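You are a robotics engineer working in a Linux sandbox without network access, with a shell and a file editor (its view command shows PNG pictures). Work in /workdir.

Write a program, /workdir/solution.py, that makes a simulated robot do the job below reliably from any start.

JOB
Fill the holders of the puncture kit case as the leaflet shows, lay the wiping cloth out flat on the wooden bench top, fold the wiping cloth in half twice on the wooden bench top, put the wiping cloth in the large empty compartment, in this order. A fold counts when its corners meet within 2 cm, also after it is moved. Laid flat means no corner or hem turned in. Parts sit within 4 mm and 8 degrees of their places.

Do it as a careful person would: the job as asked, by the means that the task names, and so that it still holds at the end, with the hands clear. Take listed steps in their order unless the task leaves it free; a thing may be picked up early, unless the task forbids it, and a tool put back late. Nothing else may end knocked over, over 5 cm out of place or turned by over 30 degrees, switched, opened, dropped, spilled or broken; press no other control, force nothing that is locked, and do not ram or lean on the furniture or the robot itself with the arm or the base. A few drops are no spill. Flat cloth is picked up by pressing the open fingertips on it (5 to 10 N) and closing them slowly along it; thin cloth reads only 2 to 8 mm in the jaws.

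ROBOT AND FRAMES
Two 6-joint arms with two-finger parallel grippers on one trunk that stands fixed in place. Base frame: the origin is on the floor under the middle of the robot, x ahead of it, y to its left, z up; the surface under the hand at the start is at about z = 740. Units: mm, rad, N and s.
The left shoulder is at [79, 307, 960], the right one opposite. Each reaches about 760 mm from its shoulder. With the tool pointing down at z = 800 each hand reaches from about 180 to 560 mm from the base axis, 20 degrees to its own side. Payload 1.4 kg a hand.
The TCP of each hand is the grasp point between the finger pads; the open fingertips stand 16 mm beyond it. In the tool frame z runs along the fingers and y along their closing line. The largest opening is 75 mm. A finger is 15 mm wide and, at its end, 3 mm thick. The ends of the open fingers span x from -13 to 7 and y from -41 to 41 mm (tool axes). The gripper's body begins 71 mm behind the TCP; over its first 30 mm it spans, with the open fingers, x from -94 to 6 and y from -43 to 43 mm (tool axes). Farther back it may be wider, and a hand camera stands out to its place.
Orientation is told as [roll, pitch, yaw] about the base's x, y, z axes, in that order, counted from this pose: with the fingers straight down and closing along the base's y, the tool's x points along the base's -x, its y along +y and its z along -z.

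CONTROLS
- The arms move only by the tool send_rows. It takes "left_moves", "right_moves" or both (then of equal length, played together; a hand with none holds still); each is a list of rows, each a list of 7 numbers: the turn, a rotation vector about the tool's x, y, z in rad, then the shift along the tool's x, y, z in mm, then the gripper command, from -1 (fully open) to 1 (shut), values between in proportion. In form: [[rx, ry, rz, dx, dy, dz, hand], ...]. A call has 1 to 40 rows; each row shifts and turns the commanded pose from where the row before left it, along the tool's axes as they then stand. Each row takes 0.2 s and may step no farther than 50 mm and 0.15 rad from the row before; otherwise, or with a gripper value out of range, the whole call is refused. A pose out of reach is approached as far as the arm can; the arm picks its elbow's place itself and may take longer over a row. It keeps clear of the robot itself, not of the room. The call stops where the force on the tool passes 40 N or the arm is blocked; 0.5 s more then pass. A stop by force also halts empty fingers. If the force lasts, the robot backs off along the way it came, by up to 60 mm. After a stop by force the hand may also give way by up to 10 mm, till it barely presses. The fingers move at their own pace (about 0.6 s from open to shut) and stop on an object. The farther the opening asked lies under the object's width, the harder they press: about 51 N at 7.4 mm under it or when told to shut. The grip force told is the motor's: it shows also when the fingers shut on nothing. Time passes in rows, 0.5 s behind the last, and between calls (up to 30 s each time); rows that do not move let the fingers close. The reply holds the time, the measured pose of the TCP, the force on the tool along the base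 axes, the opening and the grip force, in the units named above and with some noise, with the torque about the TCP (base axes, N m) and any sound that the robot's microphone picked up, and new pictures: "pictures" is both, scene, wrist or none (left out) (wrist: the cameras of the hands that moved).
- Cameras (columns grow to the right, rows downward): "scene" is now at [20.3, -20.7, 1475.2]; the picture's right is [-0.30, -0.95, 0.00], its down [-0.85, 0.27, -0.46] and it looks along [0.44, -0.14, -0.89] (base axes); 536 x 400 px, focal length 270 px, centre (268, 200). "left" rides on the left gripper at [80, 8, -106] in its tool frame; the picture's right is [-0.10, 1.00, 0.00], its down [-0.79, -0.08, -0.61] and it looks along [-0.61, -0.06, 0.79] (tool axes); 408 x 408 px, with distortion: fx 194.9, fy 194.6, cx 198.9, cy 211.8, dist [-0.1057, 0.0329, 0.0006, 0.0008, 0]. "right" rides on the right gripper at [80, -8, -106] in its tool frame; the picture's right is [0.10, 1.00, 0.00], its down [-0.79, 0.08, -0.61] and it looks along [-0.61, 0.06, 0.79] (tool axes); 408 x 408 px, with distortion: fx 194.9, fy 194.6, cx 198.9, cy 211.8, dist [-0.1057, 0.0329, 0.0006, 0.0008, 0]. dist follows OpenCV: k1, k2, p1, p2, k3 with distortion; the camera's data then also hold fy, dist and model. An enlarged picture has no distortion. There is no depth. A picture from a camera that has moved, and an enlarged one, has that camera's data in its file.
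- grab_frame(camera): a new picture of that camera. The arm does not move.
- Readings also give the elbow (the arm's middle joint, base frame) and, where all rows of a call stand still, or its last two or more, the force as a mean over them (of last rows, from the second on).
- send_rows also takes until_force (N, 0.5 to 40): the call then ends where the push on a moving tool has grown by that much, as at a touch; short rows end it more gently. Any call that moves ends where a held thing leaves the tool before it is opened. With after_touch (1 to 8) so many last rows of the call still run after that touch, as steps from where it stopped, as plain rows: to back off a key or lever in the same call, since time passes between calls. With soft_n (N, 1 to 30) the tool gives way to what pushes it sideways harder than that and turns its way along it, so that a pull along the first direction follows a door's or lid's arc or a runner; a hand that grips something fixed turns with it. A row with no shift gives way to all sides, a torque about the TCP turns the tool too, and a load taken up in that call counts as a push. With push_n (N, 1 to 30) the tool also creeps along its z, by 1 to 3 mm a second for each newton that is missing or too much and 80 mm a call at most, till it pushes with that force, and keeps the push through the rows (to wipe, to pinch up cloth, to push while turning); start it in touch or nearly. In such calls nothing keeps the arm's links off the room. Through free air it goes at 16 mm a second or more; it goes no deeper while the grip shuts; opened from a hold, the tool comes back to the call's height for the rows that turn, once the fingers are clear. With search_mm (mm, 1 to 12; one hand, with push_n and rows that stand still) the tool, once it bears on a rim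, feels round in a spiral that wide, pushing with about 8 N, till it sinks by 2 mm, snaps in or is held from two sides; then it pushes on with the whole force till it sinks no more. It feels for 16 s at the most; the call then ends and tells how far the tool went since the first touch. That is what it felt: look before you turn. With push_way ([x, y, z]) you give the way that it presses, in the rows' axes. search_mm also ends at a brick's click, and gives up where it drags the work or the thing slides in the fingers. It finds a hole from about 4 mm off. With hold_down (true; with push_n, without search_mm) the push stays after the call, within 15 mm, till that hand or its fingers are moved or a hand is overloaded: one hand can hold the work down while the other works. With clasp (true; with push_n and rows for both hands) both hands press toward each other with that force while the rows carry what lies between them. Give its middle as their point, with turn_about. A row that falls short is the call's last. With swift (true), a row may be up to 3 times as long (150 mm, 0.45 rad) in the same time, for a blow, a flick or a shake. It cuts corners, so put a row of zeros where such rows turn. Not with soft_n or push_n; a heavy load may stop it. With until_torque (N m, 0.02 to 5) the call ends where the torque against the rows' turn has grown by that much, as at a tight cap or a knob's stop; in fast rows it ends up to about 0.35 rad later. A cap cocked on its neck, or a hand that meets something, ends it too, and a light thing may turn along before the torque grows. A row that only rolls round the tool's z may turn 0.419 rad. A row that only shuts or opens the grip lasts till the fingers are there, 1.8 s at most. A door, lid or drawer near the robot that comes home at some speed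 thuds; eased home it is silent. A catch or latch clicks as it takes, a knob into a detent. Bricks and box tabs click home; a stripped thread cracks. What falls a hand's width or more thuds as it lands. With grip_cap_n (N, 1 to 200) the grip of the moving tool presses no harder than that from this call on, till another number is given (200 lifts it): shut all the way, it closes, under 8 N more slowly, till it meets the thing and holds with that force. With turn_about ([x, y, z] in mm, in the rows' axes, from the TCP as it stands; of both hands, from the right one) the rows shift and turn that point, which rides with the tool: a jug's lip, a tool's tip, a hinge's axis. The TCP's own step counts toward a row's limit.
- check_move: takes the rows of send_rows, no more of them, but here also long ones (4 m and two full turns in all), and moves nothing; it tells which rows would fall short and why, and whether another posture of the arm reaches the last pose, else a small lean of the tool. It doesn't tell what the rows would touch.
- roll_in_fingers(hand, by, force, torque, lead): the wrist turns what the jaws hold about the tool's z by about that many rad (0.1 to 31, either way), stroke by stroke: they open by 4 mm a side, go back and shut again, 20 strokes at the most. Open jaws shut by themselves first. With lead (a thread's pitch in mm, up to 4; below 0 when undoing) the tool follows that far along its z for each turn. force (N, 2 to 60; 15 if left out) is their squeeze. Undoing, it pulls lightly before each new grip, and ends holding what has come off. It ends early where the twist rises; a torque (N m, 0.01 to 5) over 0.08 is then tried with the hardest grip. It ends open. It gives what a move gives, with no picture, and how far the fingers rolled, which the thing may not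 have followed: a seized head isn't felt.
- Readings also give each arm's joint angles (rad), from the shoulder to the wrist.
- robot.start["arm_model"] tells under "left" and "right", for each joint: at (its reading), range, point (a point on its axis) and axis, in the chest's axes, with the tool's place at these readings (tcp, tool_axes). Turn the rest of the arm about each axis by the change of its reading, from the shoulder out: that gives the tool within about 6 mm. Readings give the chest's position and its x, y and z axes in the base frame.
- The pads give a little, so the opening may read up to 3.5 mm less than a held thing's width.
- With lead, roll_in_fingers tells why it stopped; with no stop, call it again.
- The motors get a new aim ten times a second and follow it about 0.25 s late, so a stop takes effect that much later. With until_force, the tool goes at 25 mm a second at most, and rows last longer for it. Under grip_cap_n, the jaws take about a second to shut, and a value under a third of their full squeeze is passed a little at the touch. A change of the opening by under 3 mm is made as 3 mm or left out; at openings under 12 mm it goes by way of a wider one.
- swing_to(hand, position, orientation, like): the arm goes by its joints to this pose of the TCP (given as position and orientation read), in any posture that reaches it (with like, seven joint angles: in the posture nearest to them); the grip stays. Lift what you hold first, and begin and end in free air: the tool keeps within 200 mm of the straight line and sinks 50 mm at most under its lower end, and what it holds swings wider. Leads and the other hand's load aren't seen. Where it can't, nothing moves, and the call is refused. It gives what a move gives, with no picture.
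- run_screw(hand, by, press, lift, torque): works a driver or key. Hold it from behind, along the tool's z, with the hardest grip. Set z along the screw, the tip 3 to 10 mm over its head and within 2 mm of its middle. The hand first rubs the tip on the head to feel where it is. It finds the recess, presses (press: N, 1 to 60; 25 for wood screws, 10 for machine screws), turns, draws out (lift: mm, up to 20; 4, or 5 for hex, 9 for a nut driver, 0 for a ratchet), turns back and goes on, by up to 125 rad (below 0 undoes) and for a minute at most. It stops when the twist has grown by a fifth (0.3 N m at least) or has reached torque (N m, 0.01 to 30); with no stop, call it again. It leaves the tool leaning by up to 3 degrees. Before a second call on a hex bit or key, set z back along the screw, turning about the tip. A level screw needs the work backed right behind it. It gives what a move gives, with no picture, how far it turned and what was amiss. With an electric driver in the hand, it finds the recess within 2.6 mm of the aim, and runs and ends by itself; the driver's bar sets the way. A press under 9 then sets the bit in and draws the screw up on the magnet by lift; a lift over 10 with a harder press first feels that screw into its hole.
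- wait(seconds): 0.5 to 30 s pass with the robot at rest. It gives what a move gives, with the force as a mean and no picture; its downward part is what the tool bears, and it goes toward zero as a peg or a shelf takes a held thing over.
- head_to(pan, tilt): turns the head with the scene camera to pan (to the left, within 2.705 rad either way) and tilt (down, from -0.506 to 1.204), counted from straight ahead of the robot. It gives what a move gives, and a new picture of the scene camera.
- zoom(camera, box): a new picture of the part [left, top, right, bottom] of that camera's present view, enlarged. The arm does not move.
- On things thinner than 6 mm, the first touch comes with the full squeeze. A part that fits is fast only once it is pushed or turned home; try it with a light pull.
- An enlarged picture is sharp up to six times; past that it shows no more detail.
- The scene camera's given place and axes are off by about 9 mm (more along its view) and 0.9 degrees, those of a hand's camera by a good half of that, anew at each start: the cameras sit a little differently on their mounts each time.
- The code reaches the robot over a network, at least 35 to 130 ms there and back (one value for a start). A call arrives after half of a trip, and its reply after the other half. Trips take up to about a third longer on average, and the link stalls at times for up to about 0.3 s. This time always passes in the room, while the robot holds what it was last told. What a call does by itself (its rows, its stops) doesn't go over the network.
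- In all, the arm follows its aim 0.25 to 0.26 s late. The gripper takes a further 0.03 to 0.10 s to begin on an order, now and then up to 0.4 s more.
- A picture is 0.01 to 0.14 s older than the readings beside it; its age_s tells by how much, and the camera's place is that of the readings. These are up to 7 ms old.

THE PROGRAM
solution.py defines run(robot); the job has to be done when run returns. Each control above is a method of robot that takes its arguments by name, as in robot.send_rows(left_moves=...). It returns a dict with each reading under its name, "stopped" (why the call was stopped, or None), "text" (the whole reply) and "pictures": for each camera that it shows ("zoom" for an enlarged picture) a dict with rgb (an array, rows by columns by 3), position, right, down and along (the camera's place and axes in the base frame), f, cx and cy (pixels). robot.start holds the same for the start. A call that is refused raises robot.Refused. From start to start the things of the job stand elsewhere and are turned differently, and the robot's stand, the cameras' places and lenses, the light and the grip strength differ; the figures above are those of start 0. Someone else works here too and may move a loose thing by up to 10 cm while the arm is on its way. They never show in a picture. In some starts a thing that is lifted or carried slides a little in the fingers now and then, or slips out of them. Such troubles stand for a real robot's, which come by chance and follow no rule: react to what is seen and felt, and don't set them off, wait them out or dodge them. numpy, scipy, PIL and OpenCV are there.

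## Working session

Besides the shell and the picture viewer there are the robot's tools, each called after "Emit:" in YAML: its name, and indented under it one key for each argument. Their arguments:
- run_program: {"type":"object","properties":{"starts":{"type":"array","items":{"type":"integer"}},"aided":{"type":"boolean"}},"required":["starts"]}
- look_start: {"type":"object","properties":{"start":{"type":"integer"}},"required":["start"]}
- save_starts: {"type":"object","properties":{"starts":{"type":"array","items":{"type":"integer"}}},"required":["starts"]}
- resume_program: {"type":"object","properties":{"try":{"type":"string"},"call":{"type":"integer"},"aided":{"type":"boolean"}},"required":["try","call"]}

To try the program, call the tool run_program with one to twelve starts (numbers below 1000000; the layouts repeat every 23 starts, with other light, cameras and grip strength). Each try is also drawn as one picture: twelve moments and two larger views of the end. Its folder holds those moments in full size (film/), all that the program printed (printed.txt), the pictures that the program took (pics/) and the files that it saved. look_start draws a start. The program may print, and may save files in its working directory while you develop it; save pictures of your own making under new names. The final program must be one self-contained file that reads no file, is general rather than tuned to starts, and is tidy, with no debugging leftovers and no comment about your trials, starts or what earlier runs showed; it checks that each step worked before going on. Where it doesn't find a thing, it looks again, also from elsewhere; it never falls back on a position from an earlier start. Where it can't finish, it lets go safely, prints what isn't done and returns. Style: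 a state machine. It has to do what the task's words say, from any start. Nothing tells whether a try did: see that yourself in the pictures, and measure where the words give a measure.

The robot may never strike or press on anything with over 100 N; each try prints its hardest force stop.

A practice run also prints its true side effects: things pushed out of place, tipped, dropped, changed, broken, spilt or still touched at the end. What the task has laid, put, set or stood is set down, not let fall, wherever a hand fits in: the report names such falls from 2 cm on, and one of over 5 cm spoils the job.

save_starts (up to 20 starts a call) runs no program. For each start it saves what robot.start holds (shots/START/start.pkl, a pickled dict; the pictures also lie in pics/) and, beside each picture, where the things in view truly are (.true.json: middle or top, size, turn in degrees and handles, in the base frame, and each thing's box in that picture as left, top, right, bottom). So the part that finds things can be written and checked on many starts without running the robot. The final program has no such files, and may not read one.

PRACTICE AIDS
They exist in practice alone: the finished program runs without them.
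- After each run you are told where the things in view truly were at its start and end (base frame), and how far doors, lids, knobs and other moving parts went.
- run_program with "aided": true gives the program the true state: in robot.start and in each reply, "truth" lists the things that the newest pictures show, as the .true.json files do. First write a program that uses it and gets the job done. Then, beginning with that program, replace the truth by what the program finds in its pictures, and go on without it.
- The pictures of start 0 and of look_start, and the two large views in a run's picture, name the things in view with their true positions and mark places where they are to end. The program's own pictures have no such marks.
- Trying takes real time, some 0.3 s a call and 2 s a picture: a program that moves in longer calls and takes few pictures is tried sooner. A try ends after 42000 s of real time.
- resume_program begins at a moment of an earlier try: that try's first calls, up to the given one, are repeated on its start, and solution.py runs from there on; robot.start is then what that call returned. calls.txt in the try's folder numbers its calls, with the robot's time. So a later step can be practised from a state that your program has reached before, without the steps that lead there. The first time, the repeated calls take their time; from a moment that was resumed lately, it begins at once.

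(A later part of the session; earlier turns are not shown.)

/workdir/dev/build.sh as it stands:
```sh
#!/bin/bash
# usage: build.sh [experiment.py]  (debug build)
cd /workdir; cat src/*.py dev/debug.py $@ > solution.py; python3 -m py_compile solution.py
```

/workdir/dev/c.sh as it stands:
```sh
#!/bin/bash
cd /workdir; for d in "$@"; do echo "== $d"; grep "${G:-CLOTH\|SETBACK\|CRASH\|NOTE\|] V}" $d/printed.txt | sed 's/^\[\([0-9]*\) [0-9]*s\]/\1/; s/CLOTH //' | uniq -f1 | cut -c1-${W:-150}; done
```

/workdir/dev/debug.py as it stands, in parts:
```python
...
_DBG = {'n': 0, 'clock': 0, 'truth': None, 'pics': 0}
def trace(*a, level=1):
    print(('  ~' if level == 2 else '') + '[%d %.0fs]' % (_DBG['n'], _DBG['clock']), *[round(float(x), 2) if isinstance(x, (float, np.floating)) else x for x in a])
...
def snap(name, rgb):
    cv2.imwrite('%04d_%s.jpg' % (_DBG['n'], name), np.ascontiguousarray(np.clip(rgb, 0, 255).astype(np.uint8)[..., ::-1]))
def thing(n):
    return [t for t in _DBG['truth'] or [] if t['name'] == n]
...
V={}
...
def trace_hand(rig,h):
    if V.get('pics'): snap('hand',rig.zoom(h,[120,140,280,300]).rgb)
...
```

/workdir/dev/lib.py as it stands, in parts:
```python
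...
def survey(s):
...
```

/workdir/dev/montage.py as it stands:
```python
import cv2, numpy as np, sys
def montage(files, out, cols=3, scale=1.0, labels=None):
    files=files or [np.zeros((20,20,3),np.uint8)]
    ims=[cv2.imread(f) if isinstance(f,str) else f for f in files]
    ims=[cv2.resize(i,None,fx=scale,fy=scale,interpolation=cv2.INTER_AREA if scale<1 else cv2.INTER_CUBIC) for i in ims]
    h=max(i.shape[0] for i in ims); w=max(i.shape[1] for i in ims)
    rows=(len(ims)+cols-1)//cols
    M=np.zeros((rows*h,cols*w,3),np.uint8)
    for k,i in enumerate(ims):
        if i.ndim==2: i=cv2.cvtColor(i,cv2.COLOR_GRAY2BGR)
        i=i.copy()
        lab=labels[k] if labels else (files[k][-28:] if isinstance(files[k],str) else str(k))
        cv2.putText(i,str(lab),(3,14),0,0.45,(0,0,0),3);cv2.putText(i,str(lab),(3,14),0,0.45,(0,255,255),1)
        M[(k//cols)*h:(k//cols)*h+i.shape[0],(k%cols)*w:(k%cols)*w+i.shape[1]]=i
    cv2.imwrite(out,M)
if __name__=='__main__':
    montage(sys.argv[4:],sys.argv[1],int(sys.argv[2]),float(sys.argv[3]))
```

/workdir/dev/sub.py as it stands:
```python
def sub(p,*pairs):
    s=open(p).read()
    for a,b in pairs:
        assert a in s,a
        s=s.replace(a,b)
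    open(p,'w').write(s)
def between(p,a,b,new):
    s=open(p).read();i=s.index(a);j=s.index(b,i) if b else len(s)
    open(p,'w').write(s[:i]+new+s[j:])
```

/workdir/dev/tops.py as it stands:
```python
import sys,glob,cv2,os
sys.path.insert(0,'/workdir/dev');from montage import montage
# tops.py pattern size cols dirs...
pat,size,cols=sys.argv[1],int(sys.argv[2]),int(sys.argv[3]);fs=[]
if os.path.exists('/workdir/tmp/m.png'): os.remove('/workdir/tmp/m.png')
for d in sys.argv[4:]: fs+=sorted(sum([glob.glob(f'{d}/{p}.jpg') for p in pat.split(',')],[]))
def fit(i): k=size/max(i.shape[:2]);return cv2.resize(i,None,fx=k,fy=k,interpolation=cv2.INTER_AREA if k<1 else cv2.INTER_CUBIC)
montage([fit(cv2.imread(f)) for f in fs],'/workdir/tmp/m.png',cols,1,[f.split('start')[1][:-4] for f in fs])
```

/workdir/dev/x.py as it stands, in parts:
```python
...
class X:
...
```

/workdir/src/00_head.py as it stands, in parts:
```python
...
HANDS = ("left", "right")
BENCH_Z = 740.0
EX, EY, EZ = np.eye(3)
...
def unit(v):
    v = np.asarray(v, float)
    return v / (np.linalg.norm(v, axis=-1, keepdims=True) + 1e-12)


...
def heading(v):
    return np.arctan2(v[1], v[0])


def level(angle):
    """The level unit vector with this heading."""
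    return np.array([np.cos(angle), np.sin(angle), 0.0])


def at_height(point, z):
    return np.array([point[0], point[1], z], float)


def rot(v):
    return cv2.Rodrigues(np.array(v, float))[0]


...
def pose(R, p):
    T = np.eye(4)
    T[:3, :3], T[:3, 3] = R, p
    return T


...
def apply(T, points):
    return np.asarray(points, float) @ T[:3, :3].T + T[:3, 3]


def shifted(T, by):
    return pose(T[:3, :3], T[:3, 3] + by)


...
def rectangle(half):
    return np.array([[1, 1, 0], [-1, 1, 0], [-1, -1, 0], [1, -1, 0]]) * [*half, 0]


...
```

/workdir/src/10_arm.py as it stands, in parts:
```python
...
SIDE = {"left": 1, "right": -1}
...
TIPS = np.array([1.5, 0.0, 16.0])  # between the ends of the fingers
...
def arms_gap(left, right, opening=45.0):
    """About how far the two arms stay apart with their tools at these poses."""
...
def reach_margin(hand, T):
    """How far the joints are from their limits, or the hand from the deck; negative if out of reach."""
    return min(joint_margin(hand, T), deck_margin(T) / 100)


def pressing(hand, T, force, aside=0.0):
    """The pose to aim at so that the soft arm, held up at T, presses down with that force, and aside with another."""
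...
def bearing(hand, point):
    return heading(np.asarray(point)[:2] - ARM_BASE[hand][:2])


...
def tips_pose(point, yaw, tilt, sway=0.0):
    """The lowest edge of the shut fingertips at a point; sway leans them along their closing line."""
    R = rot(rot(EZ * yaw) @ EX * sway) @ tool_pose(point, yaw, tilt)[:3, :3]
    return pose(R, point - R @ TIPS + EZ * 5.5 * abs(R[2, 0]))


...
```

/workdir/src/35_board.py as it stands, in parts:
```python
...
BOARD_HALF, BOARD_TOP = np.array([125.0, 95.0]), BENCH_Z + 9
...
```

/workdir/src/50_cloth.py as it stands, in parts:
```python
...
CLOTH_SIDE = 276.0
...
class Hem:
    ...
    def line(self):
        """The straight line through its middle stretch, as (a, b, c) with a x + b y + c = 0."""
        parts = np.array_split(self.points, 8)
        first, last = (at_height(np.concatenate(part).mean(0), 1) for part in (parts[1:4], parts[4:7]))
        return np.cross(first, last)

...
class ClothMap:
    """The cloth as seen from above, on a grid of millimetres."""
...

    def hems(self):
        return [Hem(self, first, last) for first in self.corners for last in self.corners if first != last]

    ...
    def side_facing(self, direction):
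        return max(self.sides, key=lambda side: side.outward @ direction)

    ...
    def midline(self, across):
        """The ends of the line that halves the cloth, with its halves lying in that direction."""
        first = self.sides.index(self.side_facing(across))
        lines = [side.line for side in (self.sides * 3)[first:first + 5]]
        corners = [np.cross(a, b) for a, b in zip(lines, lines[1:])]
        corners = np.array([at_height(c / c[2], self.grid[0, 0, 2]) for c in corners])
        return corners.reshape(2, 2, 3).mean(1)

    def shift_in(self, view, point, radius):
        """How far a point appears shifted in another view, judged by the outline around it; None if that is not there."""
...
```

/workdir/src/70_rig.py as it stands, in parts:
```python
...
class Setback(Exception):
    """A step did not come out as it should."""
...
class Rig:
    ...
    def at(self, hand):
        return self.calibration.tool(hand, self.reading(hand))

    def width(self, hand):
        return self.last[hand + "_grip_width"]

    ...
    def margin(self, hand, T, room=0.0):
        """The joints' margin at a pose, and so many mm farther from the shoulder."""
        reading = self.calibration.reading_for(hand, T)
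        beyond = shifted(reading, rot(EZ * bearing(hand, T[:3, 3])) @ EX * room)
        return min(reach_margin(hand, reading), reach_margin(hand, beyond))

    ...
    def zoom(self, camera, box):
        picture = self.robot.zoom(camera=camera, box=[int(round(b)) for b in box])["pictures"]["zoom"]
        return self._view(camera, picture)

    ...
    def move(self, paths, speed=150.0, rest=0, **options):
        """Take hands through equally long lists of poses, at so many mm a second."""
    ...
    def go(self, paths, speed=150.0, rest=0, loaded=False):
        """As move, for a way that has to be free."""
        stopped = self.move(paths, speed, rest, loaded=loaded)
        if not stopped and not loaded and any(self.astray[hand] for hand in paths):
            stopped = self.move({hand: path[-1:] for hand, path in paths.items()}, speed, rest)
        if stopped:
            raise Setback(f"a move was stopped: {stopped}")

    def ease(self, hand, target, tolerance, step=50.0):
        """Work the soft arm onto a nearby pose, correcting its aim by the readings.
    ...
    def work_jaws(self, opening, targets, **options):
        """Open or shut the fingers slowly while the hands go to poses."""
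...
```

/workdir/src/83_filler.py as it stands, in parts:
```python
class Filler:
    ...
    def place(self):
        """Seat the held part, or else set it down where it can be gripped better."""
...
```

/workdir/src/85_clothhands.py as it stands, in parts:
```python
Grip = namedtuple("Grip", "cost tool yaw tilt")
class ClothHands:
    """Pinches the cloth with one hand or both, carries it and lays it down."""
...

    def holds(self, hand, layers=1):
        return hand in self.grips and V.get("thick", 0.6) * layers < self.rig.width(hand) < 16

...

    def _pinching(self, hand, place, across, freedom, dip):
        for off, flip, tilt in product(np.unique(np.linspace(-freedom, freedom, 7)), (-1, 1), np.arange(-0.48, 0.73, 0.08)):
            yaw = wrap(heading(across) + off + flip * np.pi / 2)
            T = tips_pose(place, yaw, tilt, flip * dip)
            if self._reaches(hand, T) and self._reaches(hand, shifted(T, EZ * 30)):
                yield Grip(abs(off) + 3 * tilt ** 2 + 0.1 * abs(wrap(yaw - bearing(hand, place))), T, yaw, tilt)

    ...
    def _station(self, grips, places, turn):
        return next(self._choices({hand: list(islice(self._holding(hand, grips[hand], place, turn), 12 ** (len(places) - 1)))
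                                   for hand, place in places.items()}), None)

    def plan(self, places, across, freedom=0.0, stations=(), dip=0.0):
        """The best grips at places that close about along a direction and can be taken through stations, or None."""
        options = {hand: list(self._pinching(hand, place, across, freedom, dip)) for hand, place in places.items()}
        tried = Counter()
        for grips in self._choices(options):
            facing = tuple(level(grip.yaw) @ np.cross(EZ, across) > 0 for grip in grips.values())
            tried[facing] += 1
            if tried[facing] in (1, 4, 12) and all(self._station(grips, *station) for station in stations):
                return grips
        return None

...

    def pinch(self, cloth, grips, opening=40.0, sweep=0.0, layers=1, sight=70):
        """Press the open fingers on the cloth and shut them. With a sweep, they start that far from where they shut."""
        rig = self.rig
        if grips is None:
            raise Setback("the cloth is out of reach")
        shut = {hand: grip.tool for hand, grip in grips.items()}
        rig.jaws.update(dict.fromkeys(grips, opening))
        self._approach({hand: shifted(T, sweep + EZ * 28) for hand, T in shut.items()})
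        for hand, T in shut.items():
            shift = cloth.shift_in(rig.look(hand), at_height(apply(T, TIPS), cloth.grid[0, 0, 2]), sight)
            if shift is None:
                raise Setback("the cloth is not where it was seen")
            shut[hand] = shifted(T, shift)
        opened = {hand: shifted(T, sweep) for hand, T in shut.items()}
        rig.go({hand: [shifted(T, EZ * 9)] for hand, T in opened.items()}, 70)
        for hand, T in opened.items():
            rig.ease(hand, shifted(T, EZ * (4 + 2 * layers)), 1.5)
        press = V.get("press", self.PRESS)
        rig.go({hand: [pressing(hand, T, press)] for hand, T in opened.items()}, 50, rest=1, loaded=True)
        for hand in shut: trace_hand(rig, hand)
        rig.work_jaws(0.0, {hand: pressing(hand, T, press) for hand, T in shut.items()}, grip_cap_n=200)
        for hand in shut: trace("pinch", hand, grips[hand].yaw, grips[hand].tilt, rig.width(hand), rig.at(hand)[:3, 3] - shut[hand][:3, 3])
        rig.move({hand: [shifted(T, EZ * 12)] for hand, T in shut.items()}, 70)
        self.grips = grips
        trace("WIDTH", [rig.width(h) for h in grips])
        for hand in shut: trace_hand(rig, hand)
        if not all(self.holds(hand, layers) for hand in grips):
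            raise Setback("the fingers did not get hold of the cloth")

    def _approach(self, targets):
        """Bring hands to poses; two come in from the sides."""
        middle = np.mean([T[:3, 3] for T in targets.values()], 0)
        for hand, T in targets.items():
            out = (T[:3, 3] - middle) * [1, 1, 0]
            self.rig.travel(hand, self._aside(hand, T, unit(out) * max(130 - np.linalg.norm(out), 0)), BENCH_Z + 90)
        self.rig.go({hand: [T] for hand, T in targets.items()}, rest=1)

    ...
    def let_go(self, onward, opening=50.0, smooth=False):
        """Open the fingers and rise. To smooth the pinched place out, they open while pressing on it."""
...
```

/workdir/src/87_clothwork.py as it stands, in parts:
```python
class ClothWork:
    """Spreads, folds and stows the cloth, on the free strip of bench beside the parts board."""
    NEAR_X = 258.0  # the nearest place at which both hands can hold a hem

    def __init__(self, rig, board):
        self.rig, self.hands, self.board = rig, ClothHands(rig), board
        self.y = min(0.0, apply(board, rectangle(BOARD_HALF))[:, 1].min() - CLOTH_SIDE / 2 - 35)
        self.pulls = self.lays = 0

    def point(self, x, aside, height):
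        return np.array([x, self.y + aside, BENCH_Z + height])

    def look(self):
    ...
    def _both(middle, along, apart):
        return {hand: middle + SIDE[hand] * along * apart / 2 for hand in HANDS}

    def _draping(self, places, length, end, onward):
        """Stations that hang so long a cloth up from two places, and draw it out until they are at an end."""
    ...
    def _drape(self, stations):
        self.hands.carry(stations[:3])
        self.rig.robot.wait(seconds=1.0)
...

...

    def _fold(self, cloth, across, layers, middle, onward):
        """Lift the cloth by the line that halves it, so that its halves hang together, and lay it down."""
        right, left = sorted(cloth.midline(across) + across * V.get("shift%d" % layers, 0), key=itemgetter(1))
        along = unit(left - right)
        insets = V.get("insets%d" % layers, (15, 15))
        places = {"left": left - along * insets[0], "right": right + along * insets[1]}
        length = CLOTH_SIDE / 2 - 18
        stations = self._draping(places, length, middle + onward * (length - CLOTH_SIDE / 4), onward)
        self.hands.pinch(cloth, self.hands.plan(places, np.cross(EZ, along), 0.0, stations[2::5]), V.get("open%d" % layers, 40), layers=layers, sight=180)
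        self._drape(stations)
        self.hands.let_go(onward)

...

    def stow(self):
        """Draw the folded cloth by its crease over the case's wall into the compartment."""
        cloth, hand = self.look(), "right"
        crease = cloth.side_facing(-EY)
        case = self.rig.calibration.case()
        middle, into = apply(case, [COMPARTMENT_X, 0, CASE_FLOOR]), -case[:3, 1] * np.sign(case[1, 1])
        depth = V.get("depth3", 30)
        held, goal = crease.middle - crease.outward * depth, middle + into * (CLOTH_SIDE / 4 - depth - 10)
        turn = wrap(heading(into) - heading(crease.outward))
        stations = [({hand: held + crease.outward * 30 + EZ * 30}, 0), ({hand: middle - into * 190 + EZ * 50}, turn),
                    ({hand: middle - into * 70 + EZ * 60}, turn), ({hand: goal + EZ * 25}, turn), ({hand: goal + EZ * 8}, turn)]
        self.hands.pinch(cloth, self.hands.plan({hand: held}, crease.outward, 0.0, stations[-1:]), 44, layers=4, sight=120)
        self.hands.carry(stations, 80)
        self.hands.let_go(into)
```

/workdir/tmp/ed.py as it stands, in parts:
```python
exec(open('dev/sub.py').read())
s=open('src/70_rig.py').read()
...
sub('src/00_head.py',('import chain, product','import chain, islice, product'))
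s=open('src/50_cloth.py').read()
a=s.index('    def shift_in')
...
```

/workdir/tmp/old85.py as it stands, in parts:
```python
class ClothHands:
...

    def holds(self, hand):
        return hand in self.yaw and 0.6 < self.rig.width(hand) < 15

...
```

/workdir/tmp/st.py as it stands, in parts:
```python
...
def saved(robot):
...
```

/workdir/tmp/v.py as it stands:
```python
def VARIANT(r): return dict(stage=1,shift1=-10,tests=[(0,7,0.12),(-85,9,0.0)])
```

View /workdir/tmp/m.png

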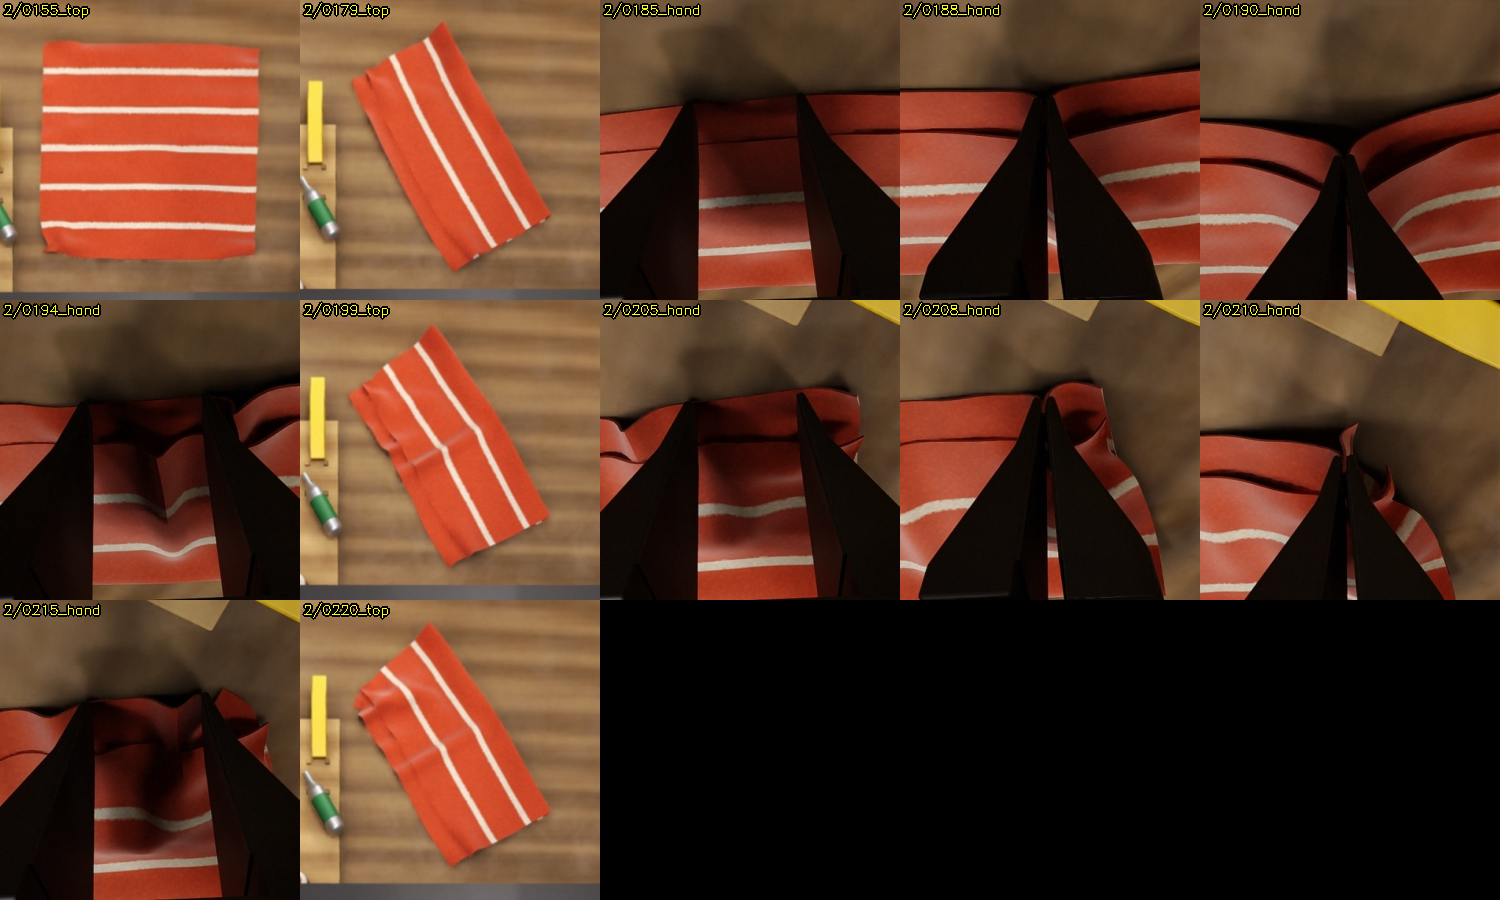

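```bash
cd /workdir
cat > tmp/s.py <<'E'
exec(open('dev/sub.py').read())
s=open('src/85_clothhands.py').read()
a=s.index("    def pinch(self");b=s.index("    def _approach")
s=s[:a]+'''    def hover(self, cloth, grips, opening=40.0, sight=70):
        """Bring the open fingers over their grips; gives these as the hands' own cameras place them."""
        rig = self.rig
        if grips is None:
            raise Setback("the cloth is out of reach")
        rig.jaws.update(dict.fromkeys(grips, opening))
        self._approach({hand: shifted(grip.tool, EZ * 28) for hand, grip in grips.items()})
        sighted = {}
        for hand, grip in grips.items():
            shift = cloth.shift_in(rig.look(hand), at_height(apply(grip.tool, TIPS), cloth.grid[0, 0, 2]), sight)
            if shift is None:
                raise Setback("the cloth is not where it was seen")
            sighted[hand] = grip._replace(tool=shifted(grip.tool, shift))
        return sighted

    def pinch(self, grips):
        """Press the open fingers on the cloth, shut them and lift them a little."""
        rig, tools = self.rig, {hand: grip.tool for hand, grip in grips.items()}
        rig.go({hand: [shifted(T, EZ * 9)] for hand, T in tools.items()}, 70)
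        for hand, T in tools.items():
            rig.ease(hand, shifted(T, EZ * 7), 1.5)
        pressed = {hand: pressing(hand, T, V.get("press", self.PRESS)) for hand, T in tools.items()}
        rig.go({hand: [T] for hand, T in pressed.items()}, 50, rest=1, loaded=True)
        for hand in tools: trace_hand(rig, hand)
        rig.work_jaws(0.0, pressed, grip_cap_n=200)
        rig.move({hand: [shifted(T, EZ * 8)] for hand, T in tools.items()}, 70)
        self.grips.update(grips)
        for hand in tools: trace("pinch", hand, grips[hand].yaw, grips[hand].tilt, rig.width(hand))
        if not all(self.holds(hand) for hand in grips):
            raise Setback("the fingers did not get hold of the cloth")

'''+s[b:]
open('src/85_clothhands.py','w').write(s)
sub('src/85_clothhands.py',
("""    def holds(self, hand, layers=1):
        return hand in self.grips and V.get("thick", 0.6) * layers < self.rig.width(hand) < 16""",
"""    def holds(self, hand):
        return hand in self.grips and 1.0 < self.rig.width(hand) < 16"""),
("def _pinching(self, hand, place, across, freedom, dip):","def _pinching(self, hand, place, across, freedom, most):"),
("np.arange(-0.48, 0.73, 0.08))","np.arange(-min(most, 0.48), most + 0.01, 0.08))"),
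("tips_pose(place, yaw, tilt, flip * dip)","tips_pose(place, yaw, tilt)"),
("stations=(), dip=0.0):","stations=(), upright=None):"),
("self._pinching(hand, place, across, freedom, dip))","self._pinching(hand, place, across, freedom, 0.16 if hand == upright else 0.72))"))
s=open('src/87_clothwork.py').read()
a=s.index("    def _fold(self");b=s.index("    def stow")
s=s[:a]+'''    def _halving(self, cloth, across, insets, middle, onward):
        """Places on the line that halves the cloth, and the stations that lay it down doubled around a middle."""
        right, left = sorted(cloth.midline(across), key=itemgetter(1))
        along = unit(left - right)
        places = {"left": left - along * insets[0], "right": right + along * insets[1]}
        length = CLOTH_SIDE / 2 - 18
        return places, along, self._draping(places, length, middle + onward * (length - CLOTH_SIDE / 4), onward)

    def fold_once(self):
        """Lift the cloth by the line that halves it, so that its halves hang together, and lay it down."""
        cloth, onward = self.look(), level(np.radians(-58))
        places, along, stations = self._halving(cloth, EX, (15, 15), self.point(365, 25, 0), onward)
        grips = self.hands.plan(places, np.cross(EZ, along), 0.0, stations[2::5])
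        self.hands.pinch(self.hands.hover(cloth, grips, sight=180))
        self._drape(stations)
        self.hands.let_go(onward)

    def fold_twice(self):
        """As the first fold. A pinch takes one layer, so the right hand draws the upper one back from the left hand's place."""
        cloth, onward = self.look(), level(np.radians(205))
        places, along, stations = self._halving(cloth, level(np.radians(32)), V.get("insets2", (6, 21)), self.point(330, -20, 0), onward)
        grips = self.hands.hover(cloth, self.hands.plan(places, np.cross(EZ, along), 0.0, stations[2::5], "left"), V.get("open2", 40), 180)
        self.hands.pinch({"right": grips["right"]})
        self.rig.go({"right": [shifted(grips["right"].tool, EZ * 6 - along * V.get("draw", 25))]}, 50)
        self.hands.pinch({"left": grips["left"]})
        self._drape(stations)
        self.hands.let_go(onward)

'''+s[b:]
open('src/87_clothwork.py','w').write(s)
E
python3 tmp/s.py; python3 dev/embed.py runs/040_start2/*_s2.pkl > tmp/st.py; echo "def VARIANT(r): return dict(stage=2,pics=1,nostow=1)" > tmp/v.py; dev/build.sh dev/x.py tmp/st.py tmp/v.py dev/e6.py
```

```text
(no output)
```

Emit:
resume_program:
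  try: "040_start2"
  call: 179
  aided: true

```text
start 2: the program ran to its end; ended at 292 s after 8 calls; force stops 0; side effects: none; picture: runs/045_start2/film.png
truly, at the start (base frame, mm): puncture kit case middle [339.0, -52.0, 751.0], turned -91.0 degrees; tyre lever middle [395.0, 105.0, 755.0], turned -90.0 degrees; tyre lever middle [330.0, 153.0, 755.0], turned -90.0 degrees; gas cartridge middle [330.0, 197.0, 760.0], turned -90.0 degrees; gas cartridge middle [284.0, 100.0, 760.0], turned -61.0 degrees; patch tin middle [349.0, 258.0, 760.0], turned -45.0 degrees; spoke key middle [248.0, 238.0, 757.0], turned 10.0 degrees; glue bottle middle [182.0, 129.0, 775.0], turned -170.0 degrees; wiping cloth middle [555.0, 296.0, 757.0], its own corners [[578.0, 324.0, 744.0], [626.0, 273.0, 741.0], [494.0, 244.0, 741.0], [462.0, 387.0, 739.0]], 27% lying open; wooden bench top top [540.0, -250.0, 740.0], turned -90.0 degrees; large empty compartment top [435.0, -54.0, 744.0], turned -91.0 degrees; puncture parts board middle [270.0, 175.0, 746.0], turned -90.0 degrees
truly, at the end (base frame, mm): puncture kit case middle [396.0, -471.0, 751.0], turned -92.0 degrees; tyre lever middle [395.0, 105.0, 755.0], turned -90.0 degrees; tyre lever middle [330.0, 153.0, 755.0], turned -90.0 degrees; gas cartridge middle [330.0, 197.0, 760.0], turned -90.0 degrees; gas cartridge middle [284.0, 100.0, 760.0], turned -61.0 degrees; patch tin middle [349.0, 258.0, 760.0], turned -45.0 degrees; spoke key middle [248.0, 238.0, 757.0], turned 10.0 degrees; glue bottle middle [182.0, 129.0, 775.0], turned -170.0 degrees; wiping cloth middle [365.0, -66.0, 743.0], its own corners [[451.0, 61.0, 744.0], [455.0, 49.0, 748.0], [217.0, -89.0, 741.0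], [214.0, -79.0, 741.0]], 51% lying open; wooden bench top top [540.0, -250.0, 740.0], turned -90.0 degrees; large empty compartment top [492.0, -475.0, 744.0], turned -92.0 degrees; puncture parts board middle [270.0, 175.0, 746.0], turned -90.0 degrees
```

```bash
cd /workdir && G='TEST\|CLOTH\|HELD\|pinch\|] up\|CRASH\|NOTE\|shift' dev/c.sh runs/045*; python3 dev/tops.py '*top,*hand' 260 4 runs/045*
```

```text
== runs/045_start2
187 39 u 10.8 0.51 top 22 455 62 4|459 50 8|220 -85 1|217 -75 1
CRASH Setback('the cloth is out of reach') [('run', 2425), ('main', 2461), ('fold_twice', 2289), ('hover', 2130)]
```

View /workdir/tmp/m.png

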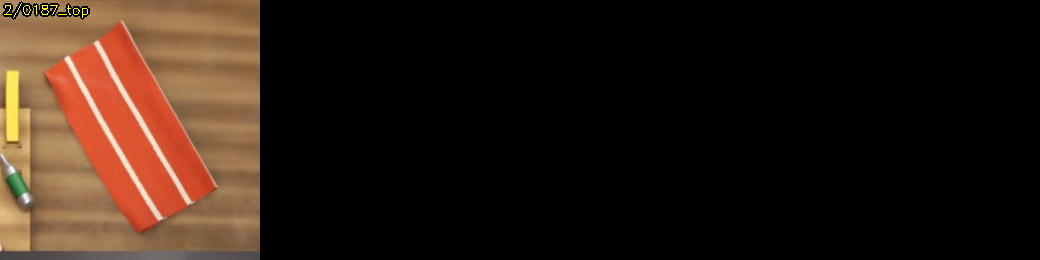

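```bash
cd /workdir && cat > tmp/a.py <<'E'
exec(open('/workdir/dev/lib.py').read())
def ok(h,T): return min(reach_margin(h,T),reach_margin(h,shifted(T,level(bearing(h,T[:3,3]))*15)))>0.13
def opts(h,p,phi,tilts):
    return [(f,t,T) for f in (0,1) for t in tilts for T in [tips_pose(p,phi+f*np.pi,t)] if ok(h,T) and ok(h,shifted(T,EZ*30))]
for D in (111,136):
 for up in ('left','right'):
  for y in (0,-130,-270):
    row=[]
    for phi in (90,110,125,140,160):
        best=(-99,)
        for x in (330,370,410):
            a=level(np.radians(phi));c=np.array([x,y,742.])
            O={h:opts(h,c+SIDE[h]*a*D/2,np.radians(phi),(-.2,.2) if h==up else np.arange(-.7,.91,.2)) for h in HANDS}
            for l in O['left']:
                for r in O['right']:
                    best=max(best,(round(arms_gap(l[2],r[2],40)),x,l[0],round(l[1],1),r[0],round(r[1],1)))
        row.append(','.join('%g'%v for v in best))
    print(D,up,y,' | '.join(row))
E
python3 tmp/a.py
```

```text
111 left 0 24,410,1,0.2,0,0.9 | 24,410,1,0.2,0,0.9 | 24,330,1,0.2,0,0.9 | 11,330,1,0.2,1,-0.7 | -48,370,1,0.2,1,-0.1
111 left -130 24,410,1,0.2,0,0.9 | 11,410,1,0.2,1,-0.7 | 11,370,1,0.2,1,-0.7 | 11,330,1,0.2,1,-0.7 | -38,370,1,0.2,1,-0.3
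111 left -270 -99 | -99 | -99 | -99 | -99
111 right 0 24,410,1,0.9,0,0.2 | 49,410,1,0.9,1,-0.2 | 49,410,1,0.9,1,-0.2 | 49,410,1,0.9,1,-0.2 | -14,410,1,0.9,1,0.2
111 right -130 49,410,1,0.9,1,-0.2 | 49,410,1,0.9,1,-0.2 | 49,410,1,0.9,1,-0.2 | 49,410,1,0.9,1,-0.2 | 49,410,1,0.9,1,-0.2
111 right -270 49,410,1,0.9,1,-0.2 | 49,410,1,0.9,1,-0.2 | 49,410,1,0.9,1,-0.2 | 49,410,1,0.9,1,-0.2 | 49,410,1,0.9,1,-0.2
136 left 0 49,410,1,0.2,0,0.9 | 49,410,1,0.2,0,0.9 | 35,370,1,0.2,1,-0.7 | -16,410,1,0.2,0,0.3 | -32,370,1,0.2,1,-0.1
136 left -130 49,410,1,0.2,0,0.9 | 35,410,1,0.2,1,-0.7 | 35,370,1,0.2,1,-0.7 | 7,370,1,0.2,1,-0.5 | -16,370,1,0.2,1,-0.3
136 left -270 -99 | -99 | -99 | -99 | -99
136 right 0 49,410,1,0.9,0,0.2 | 73,410,1,0.9,1,-0.2 | 73,410,1,0.9,1,-0.2 | 73,370,1,0.9,1,-0.2 | 11,410,1,0.9,1,0.2
136 right -130 73,410,1,0.9,1,-0.2 | 73,410,1,0.9,1,-0.2 | 73,410,1,0.9,1,-0.2 | 73,410,1,0.9,1,-0.2 | 11,410,1,0.9,1,0.2
136 right -270 73,410,1,0.9,1,-0.2 | 73,410,1,0.9,1,-0.2 | 73,410,1,0.9,1,-0.2 | 73,410,1,0.9,1,-0.2 | 53,410,1,0.9,1,-0.2
```

```bash
cd /workdir && cat > tmp/a.py <<'E'
exec(open('/workdir/dev/lib.py').read())
def ok(h,T): return min(reach_margin(h,T),reach_margin(h,shifted(T,level(bearing(h,T[:3,3]))*15)))>0.13
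def opts(h,p,phi,tilts):
    return [(f,t,T) for f in (0,1) for t in tilts for T in [tips_pose(p,phi+f*np.pi,t)] if ok(h,T) and ok(h,shifted(T,EZ*30))]
for D in (111,):
 for up in ('right',):
  for y in (0,-100,-200,-270):
    row=[]
    for phi in (45,60,75,90,125):
        best=(-99,)
        for x in (330,370,410):
            a=level(np.radians(phi));c=np.array([x,y,742.])
            O={h:opts(h,c+SIDE[h]*a*D/2,np.radians(phi),(-.16,.16) if h==up else np.arange(-.7,.71,.2)) for h in HANDS}
            for l in O['left']:
                for r in O['right']:
                    best=max(best,(round(arms_gap(l[2],r[2],40)),x,l[0],round(l[1],1),r[0],round(r[1],1)))
        row.append(','.join('%g'%v for v in best))
    print(D,up,y,' | '.join(row))
print([ (s%23,int(min(0,apply(survey(s)['board'] if isinstance(survey(s),dict) else survey(s)[2],rectangle(BOARD_HALF))[:,1].min()-173))) for s in []])
import json
ys=[]
for s in range(23):
    t=[t for f in glob.glob('shots/%d/pics/*scene.true.json'%s) for t in (lambda j:j if isinstance(j,list) else j['things'])(json.load(open(f))) if t['name']=='puncture parts board']
    ys.append((s,t[0]['centre'][:2]) if t else (s,None))
print(ys)
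E
python3 tmp/a.py
```

```text
111 right 0 4,330,0,-0.7,0,0.2 | 5,410,1,0.7,0,0.2 | 5,410,1,0.7,0,0.2 | 5,410,1,0.7,0,0.2 | 20,410,1,0.7,1,-0.2
111 right -100 5,330,1,0.7,0,0.2 | 5,410,1,0.7,0,0.2 | 5,410,1,0.7,0,0.2 | 20,410,1,0.7,1,-0.2 | 20,410,1,0.7,1,-0.2
111 right -200 -99 | 5,330,1,0.7,0,0.2 | 20,410,1,0.7,1,-0.2 | 20,410,1,0.7,1,-0.2 | 20,410,1,0.7,1,-0.2
111 right -270 -99 | -99 | 20,330,1,0.7,1,-0.2 | 20,370,1,0.7,1,-0.2 | 20,410,1,0.7,1,-0.2
[]
[(0, [319.0, 31.0]), (1, [270.0, 175.0]), (2, [270.0, 175.0]), (3, [345.0, 326.0]), (4, [315.0, 322.0]), (5, [310.0, 129.0]), (6, [378.0, 69.0]), (7, [310.0, 171.0]), (8, [296.0, 222.0]), (9, [320.0, 25.0]), (10, [264.0, 80.0]), (11, [326.0, 226.0]), (12, [320.0, 125.0]), (13, [384.0, 162.0]), (14, [399.0, 179.0]), (15, [384.0, 166.0]), (16, [343.0, 222.0]), (17, [291.0, 117.0]), (18, [341.0, 18.0]), (19, [339.0, 117.0]), (20, [260.0, 74.0]), (21, [251.0, 80.0]), (22, [314.0, 318.0])]
```

```bash
cd /workdir && cat > dev/e10.py <<'E'
def main(robot):
    st=saved(robot)
    x=X(robot,st);rig,b,cal=x.rig,x.b,x.cal
    V.update(VARIANT(robot))
    _DBG['off']=x.off;rig.look('scene');t=thing('puncture parts board')[0]
    w=ClothWork(rig,x.off@pose(rot(EZ*np.radians(t['yaw']+90)),t['centre']));V['fold']=1
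    h='right'
    for pos,press,tilt,op in V['tests']:
        cloth=w.look();e=cloth.side_facing(level(np.radians(122)));V['press']=press
        p=e.middle+e.along*pos-e.outward*66;yaw=heading(e.outward)-np.pi
        trace('TEST',pos,press,tilt,op)
        try: w.hands.pinch(w.hands.hover(cloth,{h:Grip(0,tips_pose(p,yaw,tilt),yaw,tilt)},op,180))
        except Setback as er: trace('TEST',er)
        T=rig.at(h);rig.move({h:[shifted(T,EZ*30)]});trace('up',rig.width(h));snap('hand',rig.zoom(h,[80,70,320,310]).rgb)
        rig.go({h:[shifted(T,EZ*-2)]});w.hands.let_go(e.outward*0,op+4,smooth=True)
    w.look()
E
echo "def VARIANT(r): return dict(tests=[(-85,22,0,36),(70,22,-0.25,36),(-10,3,0,36)])" > tmp/v.py; dev/build.sh dev/x.py tmp/st.py tmp/v.py dev/e10.py
```

```text
(no output)
```

Emit:
resume_program:
  try: "040_start2"
  call: 179
  aided: true

```text
start 2: the program ran to its end; ended at 387 s after 64 calls; force stops 0; side effects: none; picture: runs/046_start2/film.png
truly, at the start (base frame, mm): puncture kit case middle [339.0, -52.0, 751.0], turned -91.0 degrees; tyre lever middle [395.0, 105.0, 755.0], turned -90.0 degrees; tyre lever middle [330.0, 153.0, 755.0], turned -90.0 degrees; gas cartridge middle [330.0, 197.0, 760.0], turned -90.0 degrees; gas cartridge middle [284.0, 100.0, 760.0], turned -61.0 degrees; patch tin middle [349.0, 258.0, 760.0], turned -45.0 degrees; spoke key middle [248.0, 238.0, 757.0], turned 10.0 degrees; glue bottle middle [182.0, 129.0, 775.0], turned -170.0 degrees; wiping cloth middle [555.0, 296.0, 757.0], its own corners [[578.0, 324.0, 744.0], [626.0, 273.0, 741.0], [494.0, 244.0, 741.0], [462.0, 387.0, 739.0]], 27% lying open; wooden bench top top [540.0, -250.0, 740.0], turned -90.0 degrees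; large empty compartment top [435.0, -54.0, 744.0], turned -91.0 degrees; puncture parts board middle [270.0, 175.0, 746.0], turned -90.0 degrees
truly, at the end (base frame, mm): puncture kit case middle [396.0, -471.0, 751.0], turned -92.0 degrees; tyre lever middle [395.0, 105.0, 755.0], turned -90.0 degrees; tyre lever middle [330.0, 153.0, 755.0], turned -90.0 degrees; gas cartridge middle [330.0, 197.0, 760.0], turned -90.0 degrees; gas cartridge middle [284.0, 100.0, 760.0], turned -61.0 degrees; patch tin middle [349.0, 258.0, 760.0], turned -45.0 degrees; spoke key middle [248.0, 238.0, 757.0], turned 10.0 degrees; glue bottle middle [182.0, 129.0, 775.0], turned -170.0 degrees; wiping cloth middle [384.0, -52.0, 744.0], its own corners [[450.0, 76.0, 741.0], [471.0, 68.0, 747.0], [238.0, -78.0, 741.0], [235.0, -69.0, 741.0]], 50% lying open; wooden bench top top [540.0, -250.0, 740.0], turned -90.0 degrees; large empty compartment top [492.0, -475.0, 744.0], turned -92.0 degrees; puncture parts board middle [270.0, 175.0, 746.0], turned -90.0 degrees
```

```bash
cd /workdir && G='TEST\|CLOTH\|HELD\|pinch\|] up\|CRASH\|NOTE' dev/c.sh runs/046*; python3 dev/tops.py '*top,*hand' 230 7 runs/046*
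```

```text
== runs/046_start2
187 39 u 10.8 0.51 top 22 455 62 4|459 50 8|220 -85 1|217 -75 1
187 TEST -85 22 0 36
196 pinch right -1.05 0 1.5
197 up 1.5
206 37 u 11.2 0.50 top 25 444 71 1|468 64 7|234 -82 1|236 -66 1
206 TEST 70 22 -0.25 36
214 pinch right -1.06 -0.25 1.8
215 up 1.8
224 37 u 11.4 0.49 top 24 448 71 1|469 63 7|237 -80 1|238 -65 1
224 TEST -10 3 0 36
232 pinch right -1.0 0 0.0
232 TEST the fingers did not get hold of the cloth
233 up 0.0
243 37 u 11.2 0.50 top 25 454 77 1|475 69 7|241 -75 1|239 -66 1
```

View /workdir/tmp/m.png

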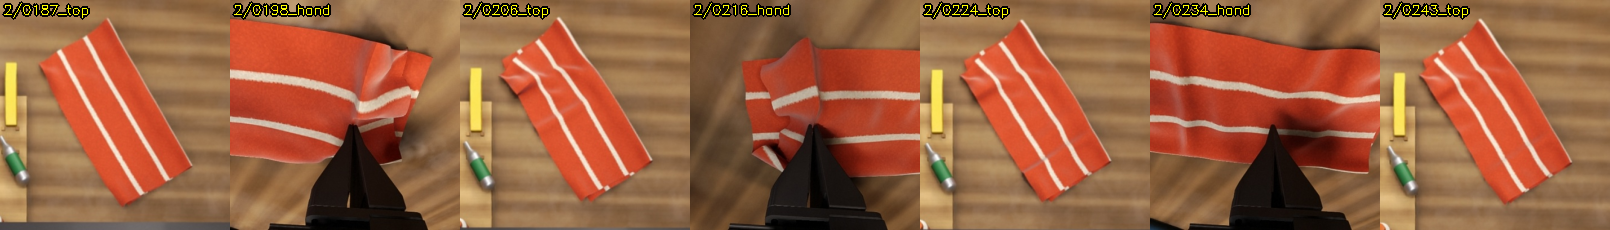

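```bash
cd /workdir
cat > tmp/a.py <<'E'
exec(open('/workdir/dev/lib.py').read())
import sys
class Cal:
    def reading_for(s,h,T): return T
class R(Rig):
    def __init__(s): s.calibration=Cal()
for y in map(int,sys.argv[1:]):
  w=ClothWork.__new__(ClothWork);w.hands=H=ClothHands(R());w.y=y
  for phi in (45,55,65,75):
    row=[]
    for x in (350,380,410):
        on=level(np.radians(phi));ext=138*abs(on[0])+72*abs(on[1])
        c=np.array([x,min(y+158-ext,-40),740.])
        pl=w._both(w.point(385,0,2),EY,246)
        st=w._draping(pl,120,c+on*51,on)
        g=H.plan(pl,EX,0,st[2::5])
        a='%.1f/%.1f '%(g['left'].yaw,g['right'].yaw)+''.join('o' if H._station(g,*s) else 'X' for s in st) if g else '-'
        pl={'left':c+on*(69-21+25),'right':c-on*63};on2=level(np.radians(phi-90))
        st=w._draping(pl,120,c+on2*40,on2)
        g=H.plan(pl,on2,0,st[2::5],'right')
        b='%.1f,%.1f/%.1f,%.1f '%(*g['left'][2:],*g['right'][2:])+''.join('o' if H._station(g,*s) else 'X' for s in st) if g else '-'
        row.append(a+' : '+b)
    print(y,phi,' | '.join(row),flush=True)
E
(python3 tmp/a.py 0 -200 > tmp/o1 & python3 tmp/a.py -120 -280 > tmp/o2; wait; cat tmp/o1 tmp/o2)
```

```text
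0 45 -1.6/1.6 oooooooo : -2.4,0.6/0.8,0.2 oooooooo | -1.6/1.6 oooooooo : -2.4,0.6/0.8,0.2 oooooooo | -1.6/1.6 oooooooo : -
0 55 -1.6/-1.6 oooooooo : -2.2,0.6/1.0,0.2 oooooooo | -1.6/-1.6 oooooooo : -2.2,0.6/1.0,0.2 oooooooo | -1.6/-1.6 oooooooo : -2.2,0.6/1.0,0.2 oooooooo
0 65 -1.6/-1.6 oooooooo : -2.0,0.6/1.1,0.2 oooooooo | -1.6/-1.6 oooooooo : -2.0,0.6/1.1,0.2 oooooooo | -1.6/-1.6 oooooooo : -2.0,0.6/1.1,0.2 oooooooo
0 75 -1.6/-1.6 oooooooo : -1.8,0.6/1.3,0.2 oooooooo | -1.6/-1.6 oooooooo : -1.8,0.6/1.3,0.2 oooooooo | -1.6/-1.6 oooooooo : -1.8,0.6/1.3,0.2 oooooooo
-200 45 -1.6/-1.6 oooooooo : - | -1.6/-1.6 oooooooo : - | -1.6/-1.6 oooooooo : -
-200 55 -1.6/-1.6 oooooooo : -2.2,0.6/1.0,0.2 oooooooo | -1.6/-1.6 oooooooo : - | -1.6/-1.6 oooooooo : -
-200 65 -1.6/-1.6 oooooooo : -2.0,0.6/1.1,0.2 oooooooo | -1.6/-1.6 oooooooo : -2.0,0.6/1.1,0.2 oooooooo | -1.6/-1.6 oooooooo : -2.0,0.7/1.1,0.0 oooooooo
-200 75 -1.6/-1.6 oooooooo : -1.8,0.5/-1.8,-0.2 oooooooo | -1.6/-1.6 oooooooo : -1.8,0.5/-1.8,-0.2 oooooooo | -1.6/-1.6 oooooooo : -1.8,0.5/-1.8,-0.2 oooooooo
-120 45 -1.6/-1.6 oooooooo : -2.4,0.6/0.8,0.2 oooooooo | -1.6/-1.6 oooooooo : - | -1.6/-1.6 oooooooo : -
-120 55 -1.6/-1.6 oooooooo : -2.2,0.6/1.0,0.2 oooooooo | -1.6/-1.6 oooooooo : -2.2,0.6/1.0,0.2 oooooooo | -1.6/-1.6 oooooooo : -
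-120 65 -1.6/-1.6 oooooooo : -2.0,0.6/1.1,0.2 oooooooo | -1.6/-1.6 oooooooo : -2.0,0.6/1.1,0.2 oooooooo | -1.6/-1.6 oooooooo : -2.0,0.6/1.1,0.2 oooooooo
-120 75 -1.6/-1.6 oooooooo : -1.8,0.6/1.3,0.2 oooooooo | -1.6/-1.6 oooooooo : -1.8,0.6/1.3,0.2 oooooooo | -1.6/-1.6 oooooooo : -1.8,0.6/1.3,0.2 oooooooo
-280 45 -1.6/-1.6 oooooooo : - | -1.6/-1.6 oooooooo : - | -1.6/-1.6 oooooooo : -
-280 55 -1.6/-1.6 oooooooo : - | -1.6/-1.6 oooooooo : - | -1.6/-1.6 oooooooo : -
-280 65 -1.6/-1.6 oooooooo : -2.0,0.7/1.1,0.0 oooooooo | -1.6/-1.6 oooooooo : - | -1.6/-1.6 oooooooo : -
-280 75 - : -1.8,0.5/-1.8,-0.2 oooooooo | -1.6/-1.6 oooooooo : -1.8,0.6/-1.8,-0.1 oooooooo | -1.6/-1.6 oooooooo : -1.8,0.7/1.3,0.0 oooooooo
```

```bash
cd /workdir && cat > tmp/s.py <<'E'
exec(open('dev/sub.py').read())
s=open('src/87_clothwork.py').read()
a=s.index("    def fold_once");b=s.index("    def stow")
s=s[:a]+'''    def fold_once(self):
        """Lift the cloth by the line that halves it, so that its halves hang together, and lay it down."""
        cloth, onward = self.look(), self.FIRST_WAY
        places, along, stations = self._halving(cloth, EX, (15, 15), self.folding_place, onward)
        grips = self.hands.plan(places, np.cross(EZ, along), 0.0, stations[2::5])
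        self.hands.pinch(self.hands.hover(cloth, grips, sight=180))
        self._drape(stations)
        self.hands.let_go(onward)

    def fold_twice(self):
        """As the first fold. A pinch takes one layer only: the left hand draws the upper one back
        by the crease, and the right hand takes the hem of the lower one, on which the upper one rides."""
        rig, cloth, onward, draw = self.rig, self.look(), self.SECOND_WAY, V.get("draw", 25)
        places, along, stations = self._halving(cloth, onward, (V.get("inset2", 21), 10), self.folding_place, onward)
        places["left"] = places["left"] + along * draw
        grips = self.hands.hover(cloth, self.hands.plan(places, np.cross(EZ, along), 0.0, stations[2::5], "right"), V.get("open2", 40), 180)
        left, right = (grips[hand].tool for hand in HANDS)
        rig.go({"right": [shifted(right, EZ * 28 - along * (draw + 10))]})
        self.hands.pinch({"left": grips["left"]._replace(tool=shifted(left, -along * draw))})
        rig.go({"left": [shifted(left, EZ * 6)], "right": [shifted(right, EZ * 20)]}, 50, rest=1)
        tips = apply(right, TIPS)
        hem = ClothMap(rig.look("right"), tips, 50, BENCH_Z + 1.5).reach_from(tips, -along)
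        trace("hem", hem)
        self.hands.pinch({"right": grips["right"]._replace(tool=shifted(right, along * (V.get("inset3", 7) - hem)))})
        self._drape(stations)
        self.hands.let_go(onward)

'''+s[b:]
open('src/87_clothwork.py','w').write(s)
sub('src/87_clothwork.py',("""can hold a hem
""","""can hold a hem
    FIRST_WAY, SECOND_WAY = level(np.radians(70)), level(np.radians(-20))  # which way the creases come to face
"""),("""        self.pulls = self.lays = 0
""","""        self.folding_place = np.array([375, min(self.y + 43, -40), BENCH_Z])
        self.pulls = self.lays = 0
"""))
sub('src/50_cloth.py',("""    def hems(self):
""","""    def reach_from(self, point, direction):
        \"\"\"How far the cloth extends from a point in a direction; None if it is not on that line.\"\"\"
        offsets = self.points - point
        on_line = offsets[np.abs(offsets @ np.cross(EZ, direction)) < 8] @ direction
        return np.sort(on_line)[-16] + 1 if len(on_line) > 16 else None

    def hems(self):
"""))
E
python3 tmp/s.py; python3 dev/embed.py runs/024_start2/*_s1.pkl > tmp/st.py; echo "def VARIANT(r): return dict(stage=1,pics=1,nostow=1)" > tmp/v.py; dev/build.sh dev/x.py tmp/st.py tmp/v.py dev/e6.py
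```

```text
(no output)
```

Emit:
resume_program:
  try: "024_start2"
  call: 147
  aided: true

```text
start 2: the program ran to its end; ended at 294 s after 37 calls; force stops 0; side effects: none; picture: runs/047_start2/film.png
truly, at the start (base frame, mm): puncture kit case middle [339.0, -52.0, 751.0], turned -91.0 degrees; tyre lever middle [395.0, 105.0, 755.0], turned -90.0 degrees; tyre lever middle [330.0, 153.0, 755.0], turned -90.0 degrees; gas cartridge middle [330.0, 197.0, 760.0], turned -90.0 degrees; gas cartridge middle [284.0, 100.0, 760.0], turned -61.0 degrees; patch tin middle [349.0, 258.0, 760.0], turned -45.0 degrees; spoke key middle [248.0, 238.0, 757.0], turned 10.0 degrees; glue bottle middle [182.0, 129.0, 775.0], turned -170.0 degrees; wiping cloth middle [555.0, 296.0, 757.0], its own corners [[578.0, 324.0, 744.0], [626.0, 273.0, 741.0], [494.0, 244.0, 741.0], [462.0, 387.0, 739.0]], 27% lying open; wooden bench top top [540.0, -250.0, 740.0], turned -90.0 degrees; large empty compartment top [435.0, -54.0, 744.0], turned -91.0 degrees; puncture parts board middle [270.0, 175.0, 746.0], turned -90.0 degrees
truly, at the end (base frame, mm): puncture kit case middle [396.0, -471.0, 751.0], turned -92.0 degrees; tyre lever middle [395.0, 105.0, 755.0], turned -90.0 degrees; tyre lever middle [330.0, 153.0, 755.0], turned -90.0 degrees; gas cartridge middle [330.0, 197.0, 760.0], turned -90.0 degrees; gas cartridge middle [284.0, 100.0, 760.0], turned -61.0 degrees; patch tin middle [349.0, 258.0, 760.0], turned -45.0 degrees; spoke key middle [248.0, 238.0, 757.0], turned 10.0 degrees; glue bottle middle [182.0, 129.0, 775.0], turned -170.0 degrees; wiping cloth middle [377.0, -55.0, 743.0], its own corners [[225.0, -73.0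, 745.0], [230.0, -65.0, 747.0], [491.0, -151.0, 741.0], [487.0, -159.0, 741.0]], 50% lying open; wooden bench top top [540.0, -250.0, 740.0], turned -90.0 degrees; large empty compartment top [492.0, -475.0, 744.0], turned -92.0 degrees; puncture parts board middle [270.0, 175.0, 746.0], turned -90.0 degrees
```

```bash
cd /workdir && G='TEST\|CLOTH\|HELD\|pinch\|] hem\|CRASH\|NOTE\|shift' dev/c.sh runs/047*; python3 dev/tops.py '*top,*hand' 240 5 runs/047*
```

```text
== runs/047_start2
155 74 u 1.0 0.98 top 11 244 45 1|509 41 1|500 -231 3|239 -225 1
160 shift_in [-0.79  2.64 -0.33 -2.3 ] 0.81
161 shift_in [ 1.25 -0.48 -0.05 -3.13] 0.59
169 pinch left -1.58 0.0 2.0
169 pinch right -1.58 0.0 2.6
174 HELD [('left', 2.0, [-18, -4, -116]), ('right', 2.6, [14, 0, -112])]
184 38 u 11.1 0.50 top 18 228 -70 5|234 -62 7|494 -149 1|490 -157 1
CRASH Setback('the cloth is out of reach') [('run', 2440), ('main', 2476), ('fold_twice', 2299), ('hover', 2136)]
```

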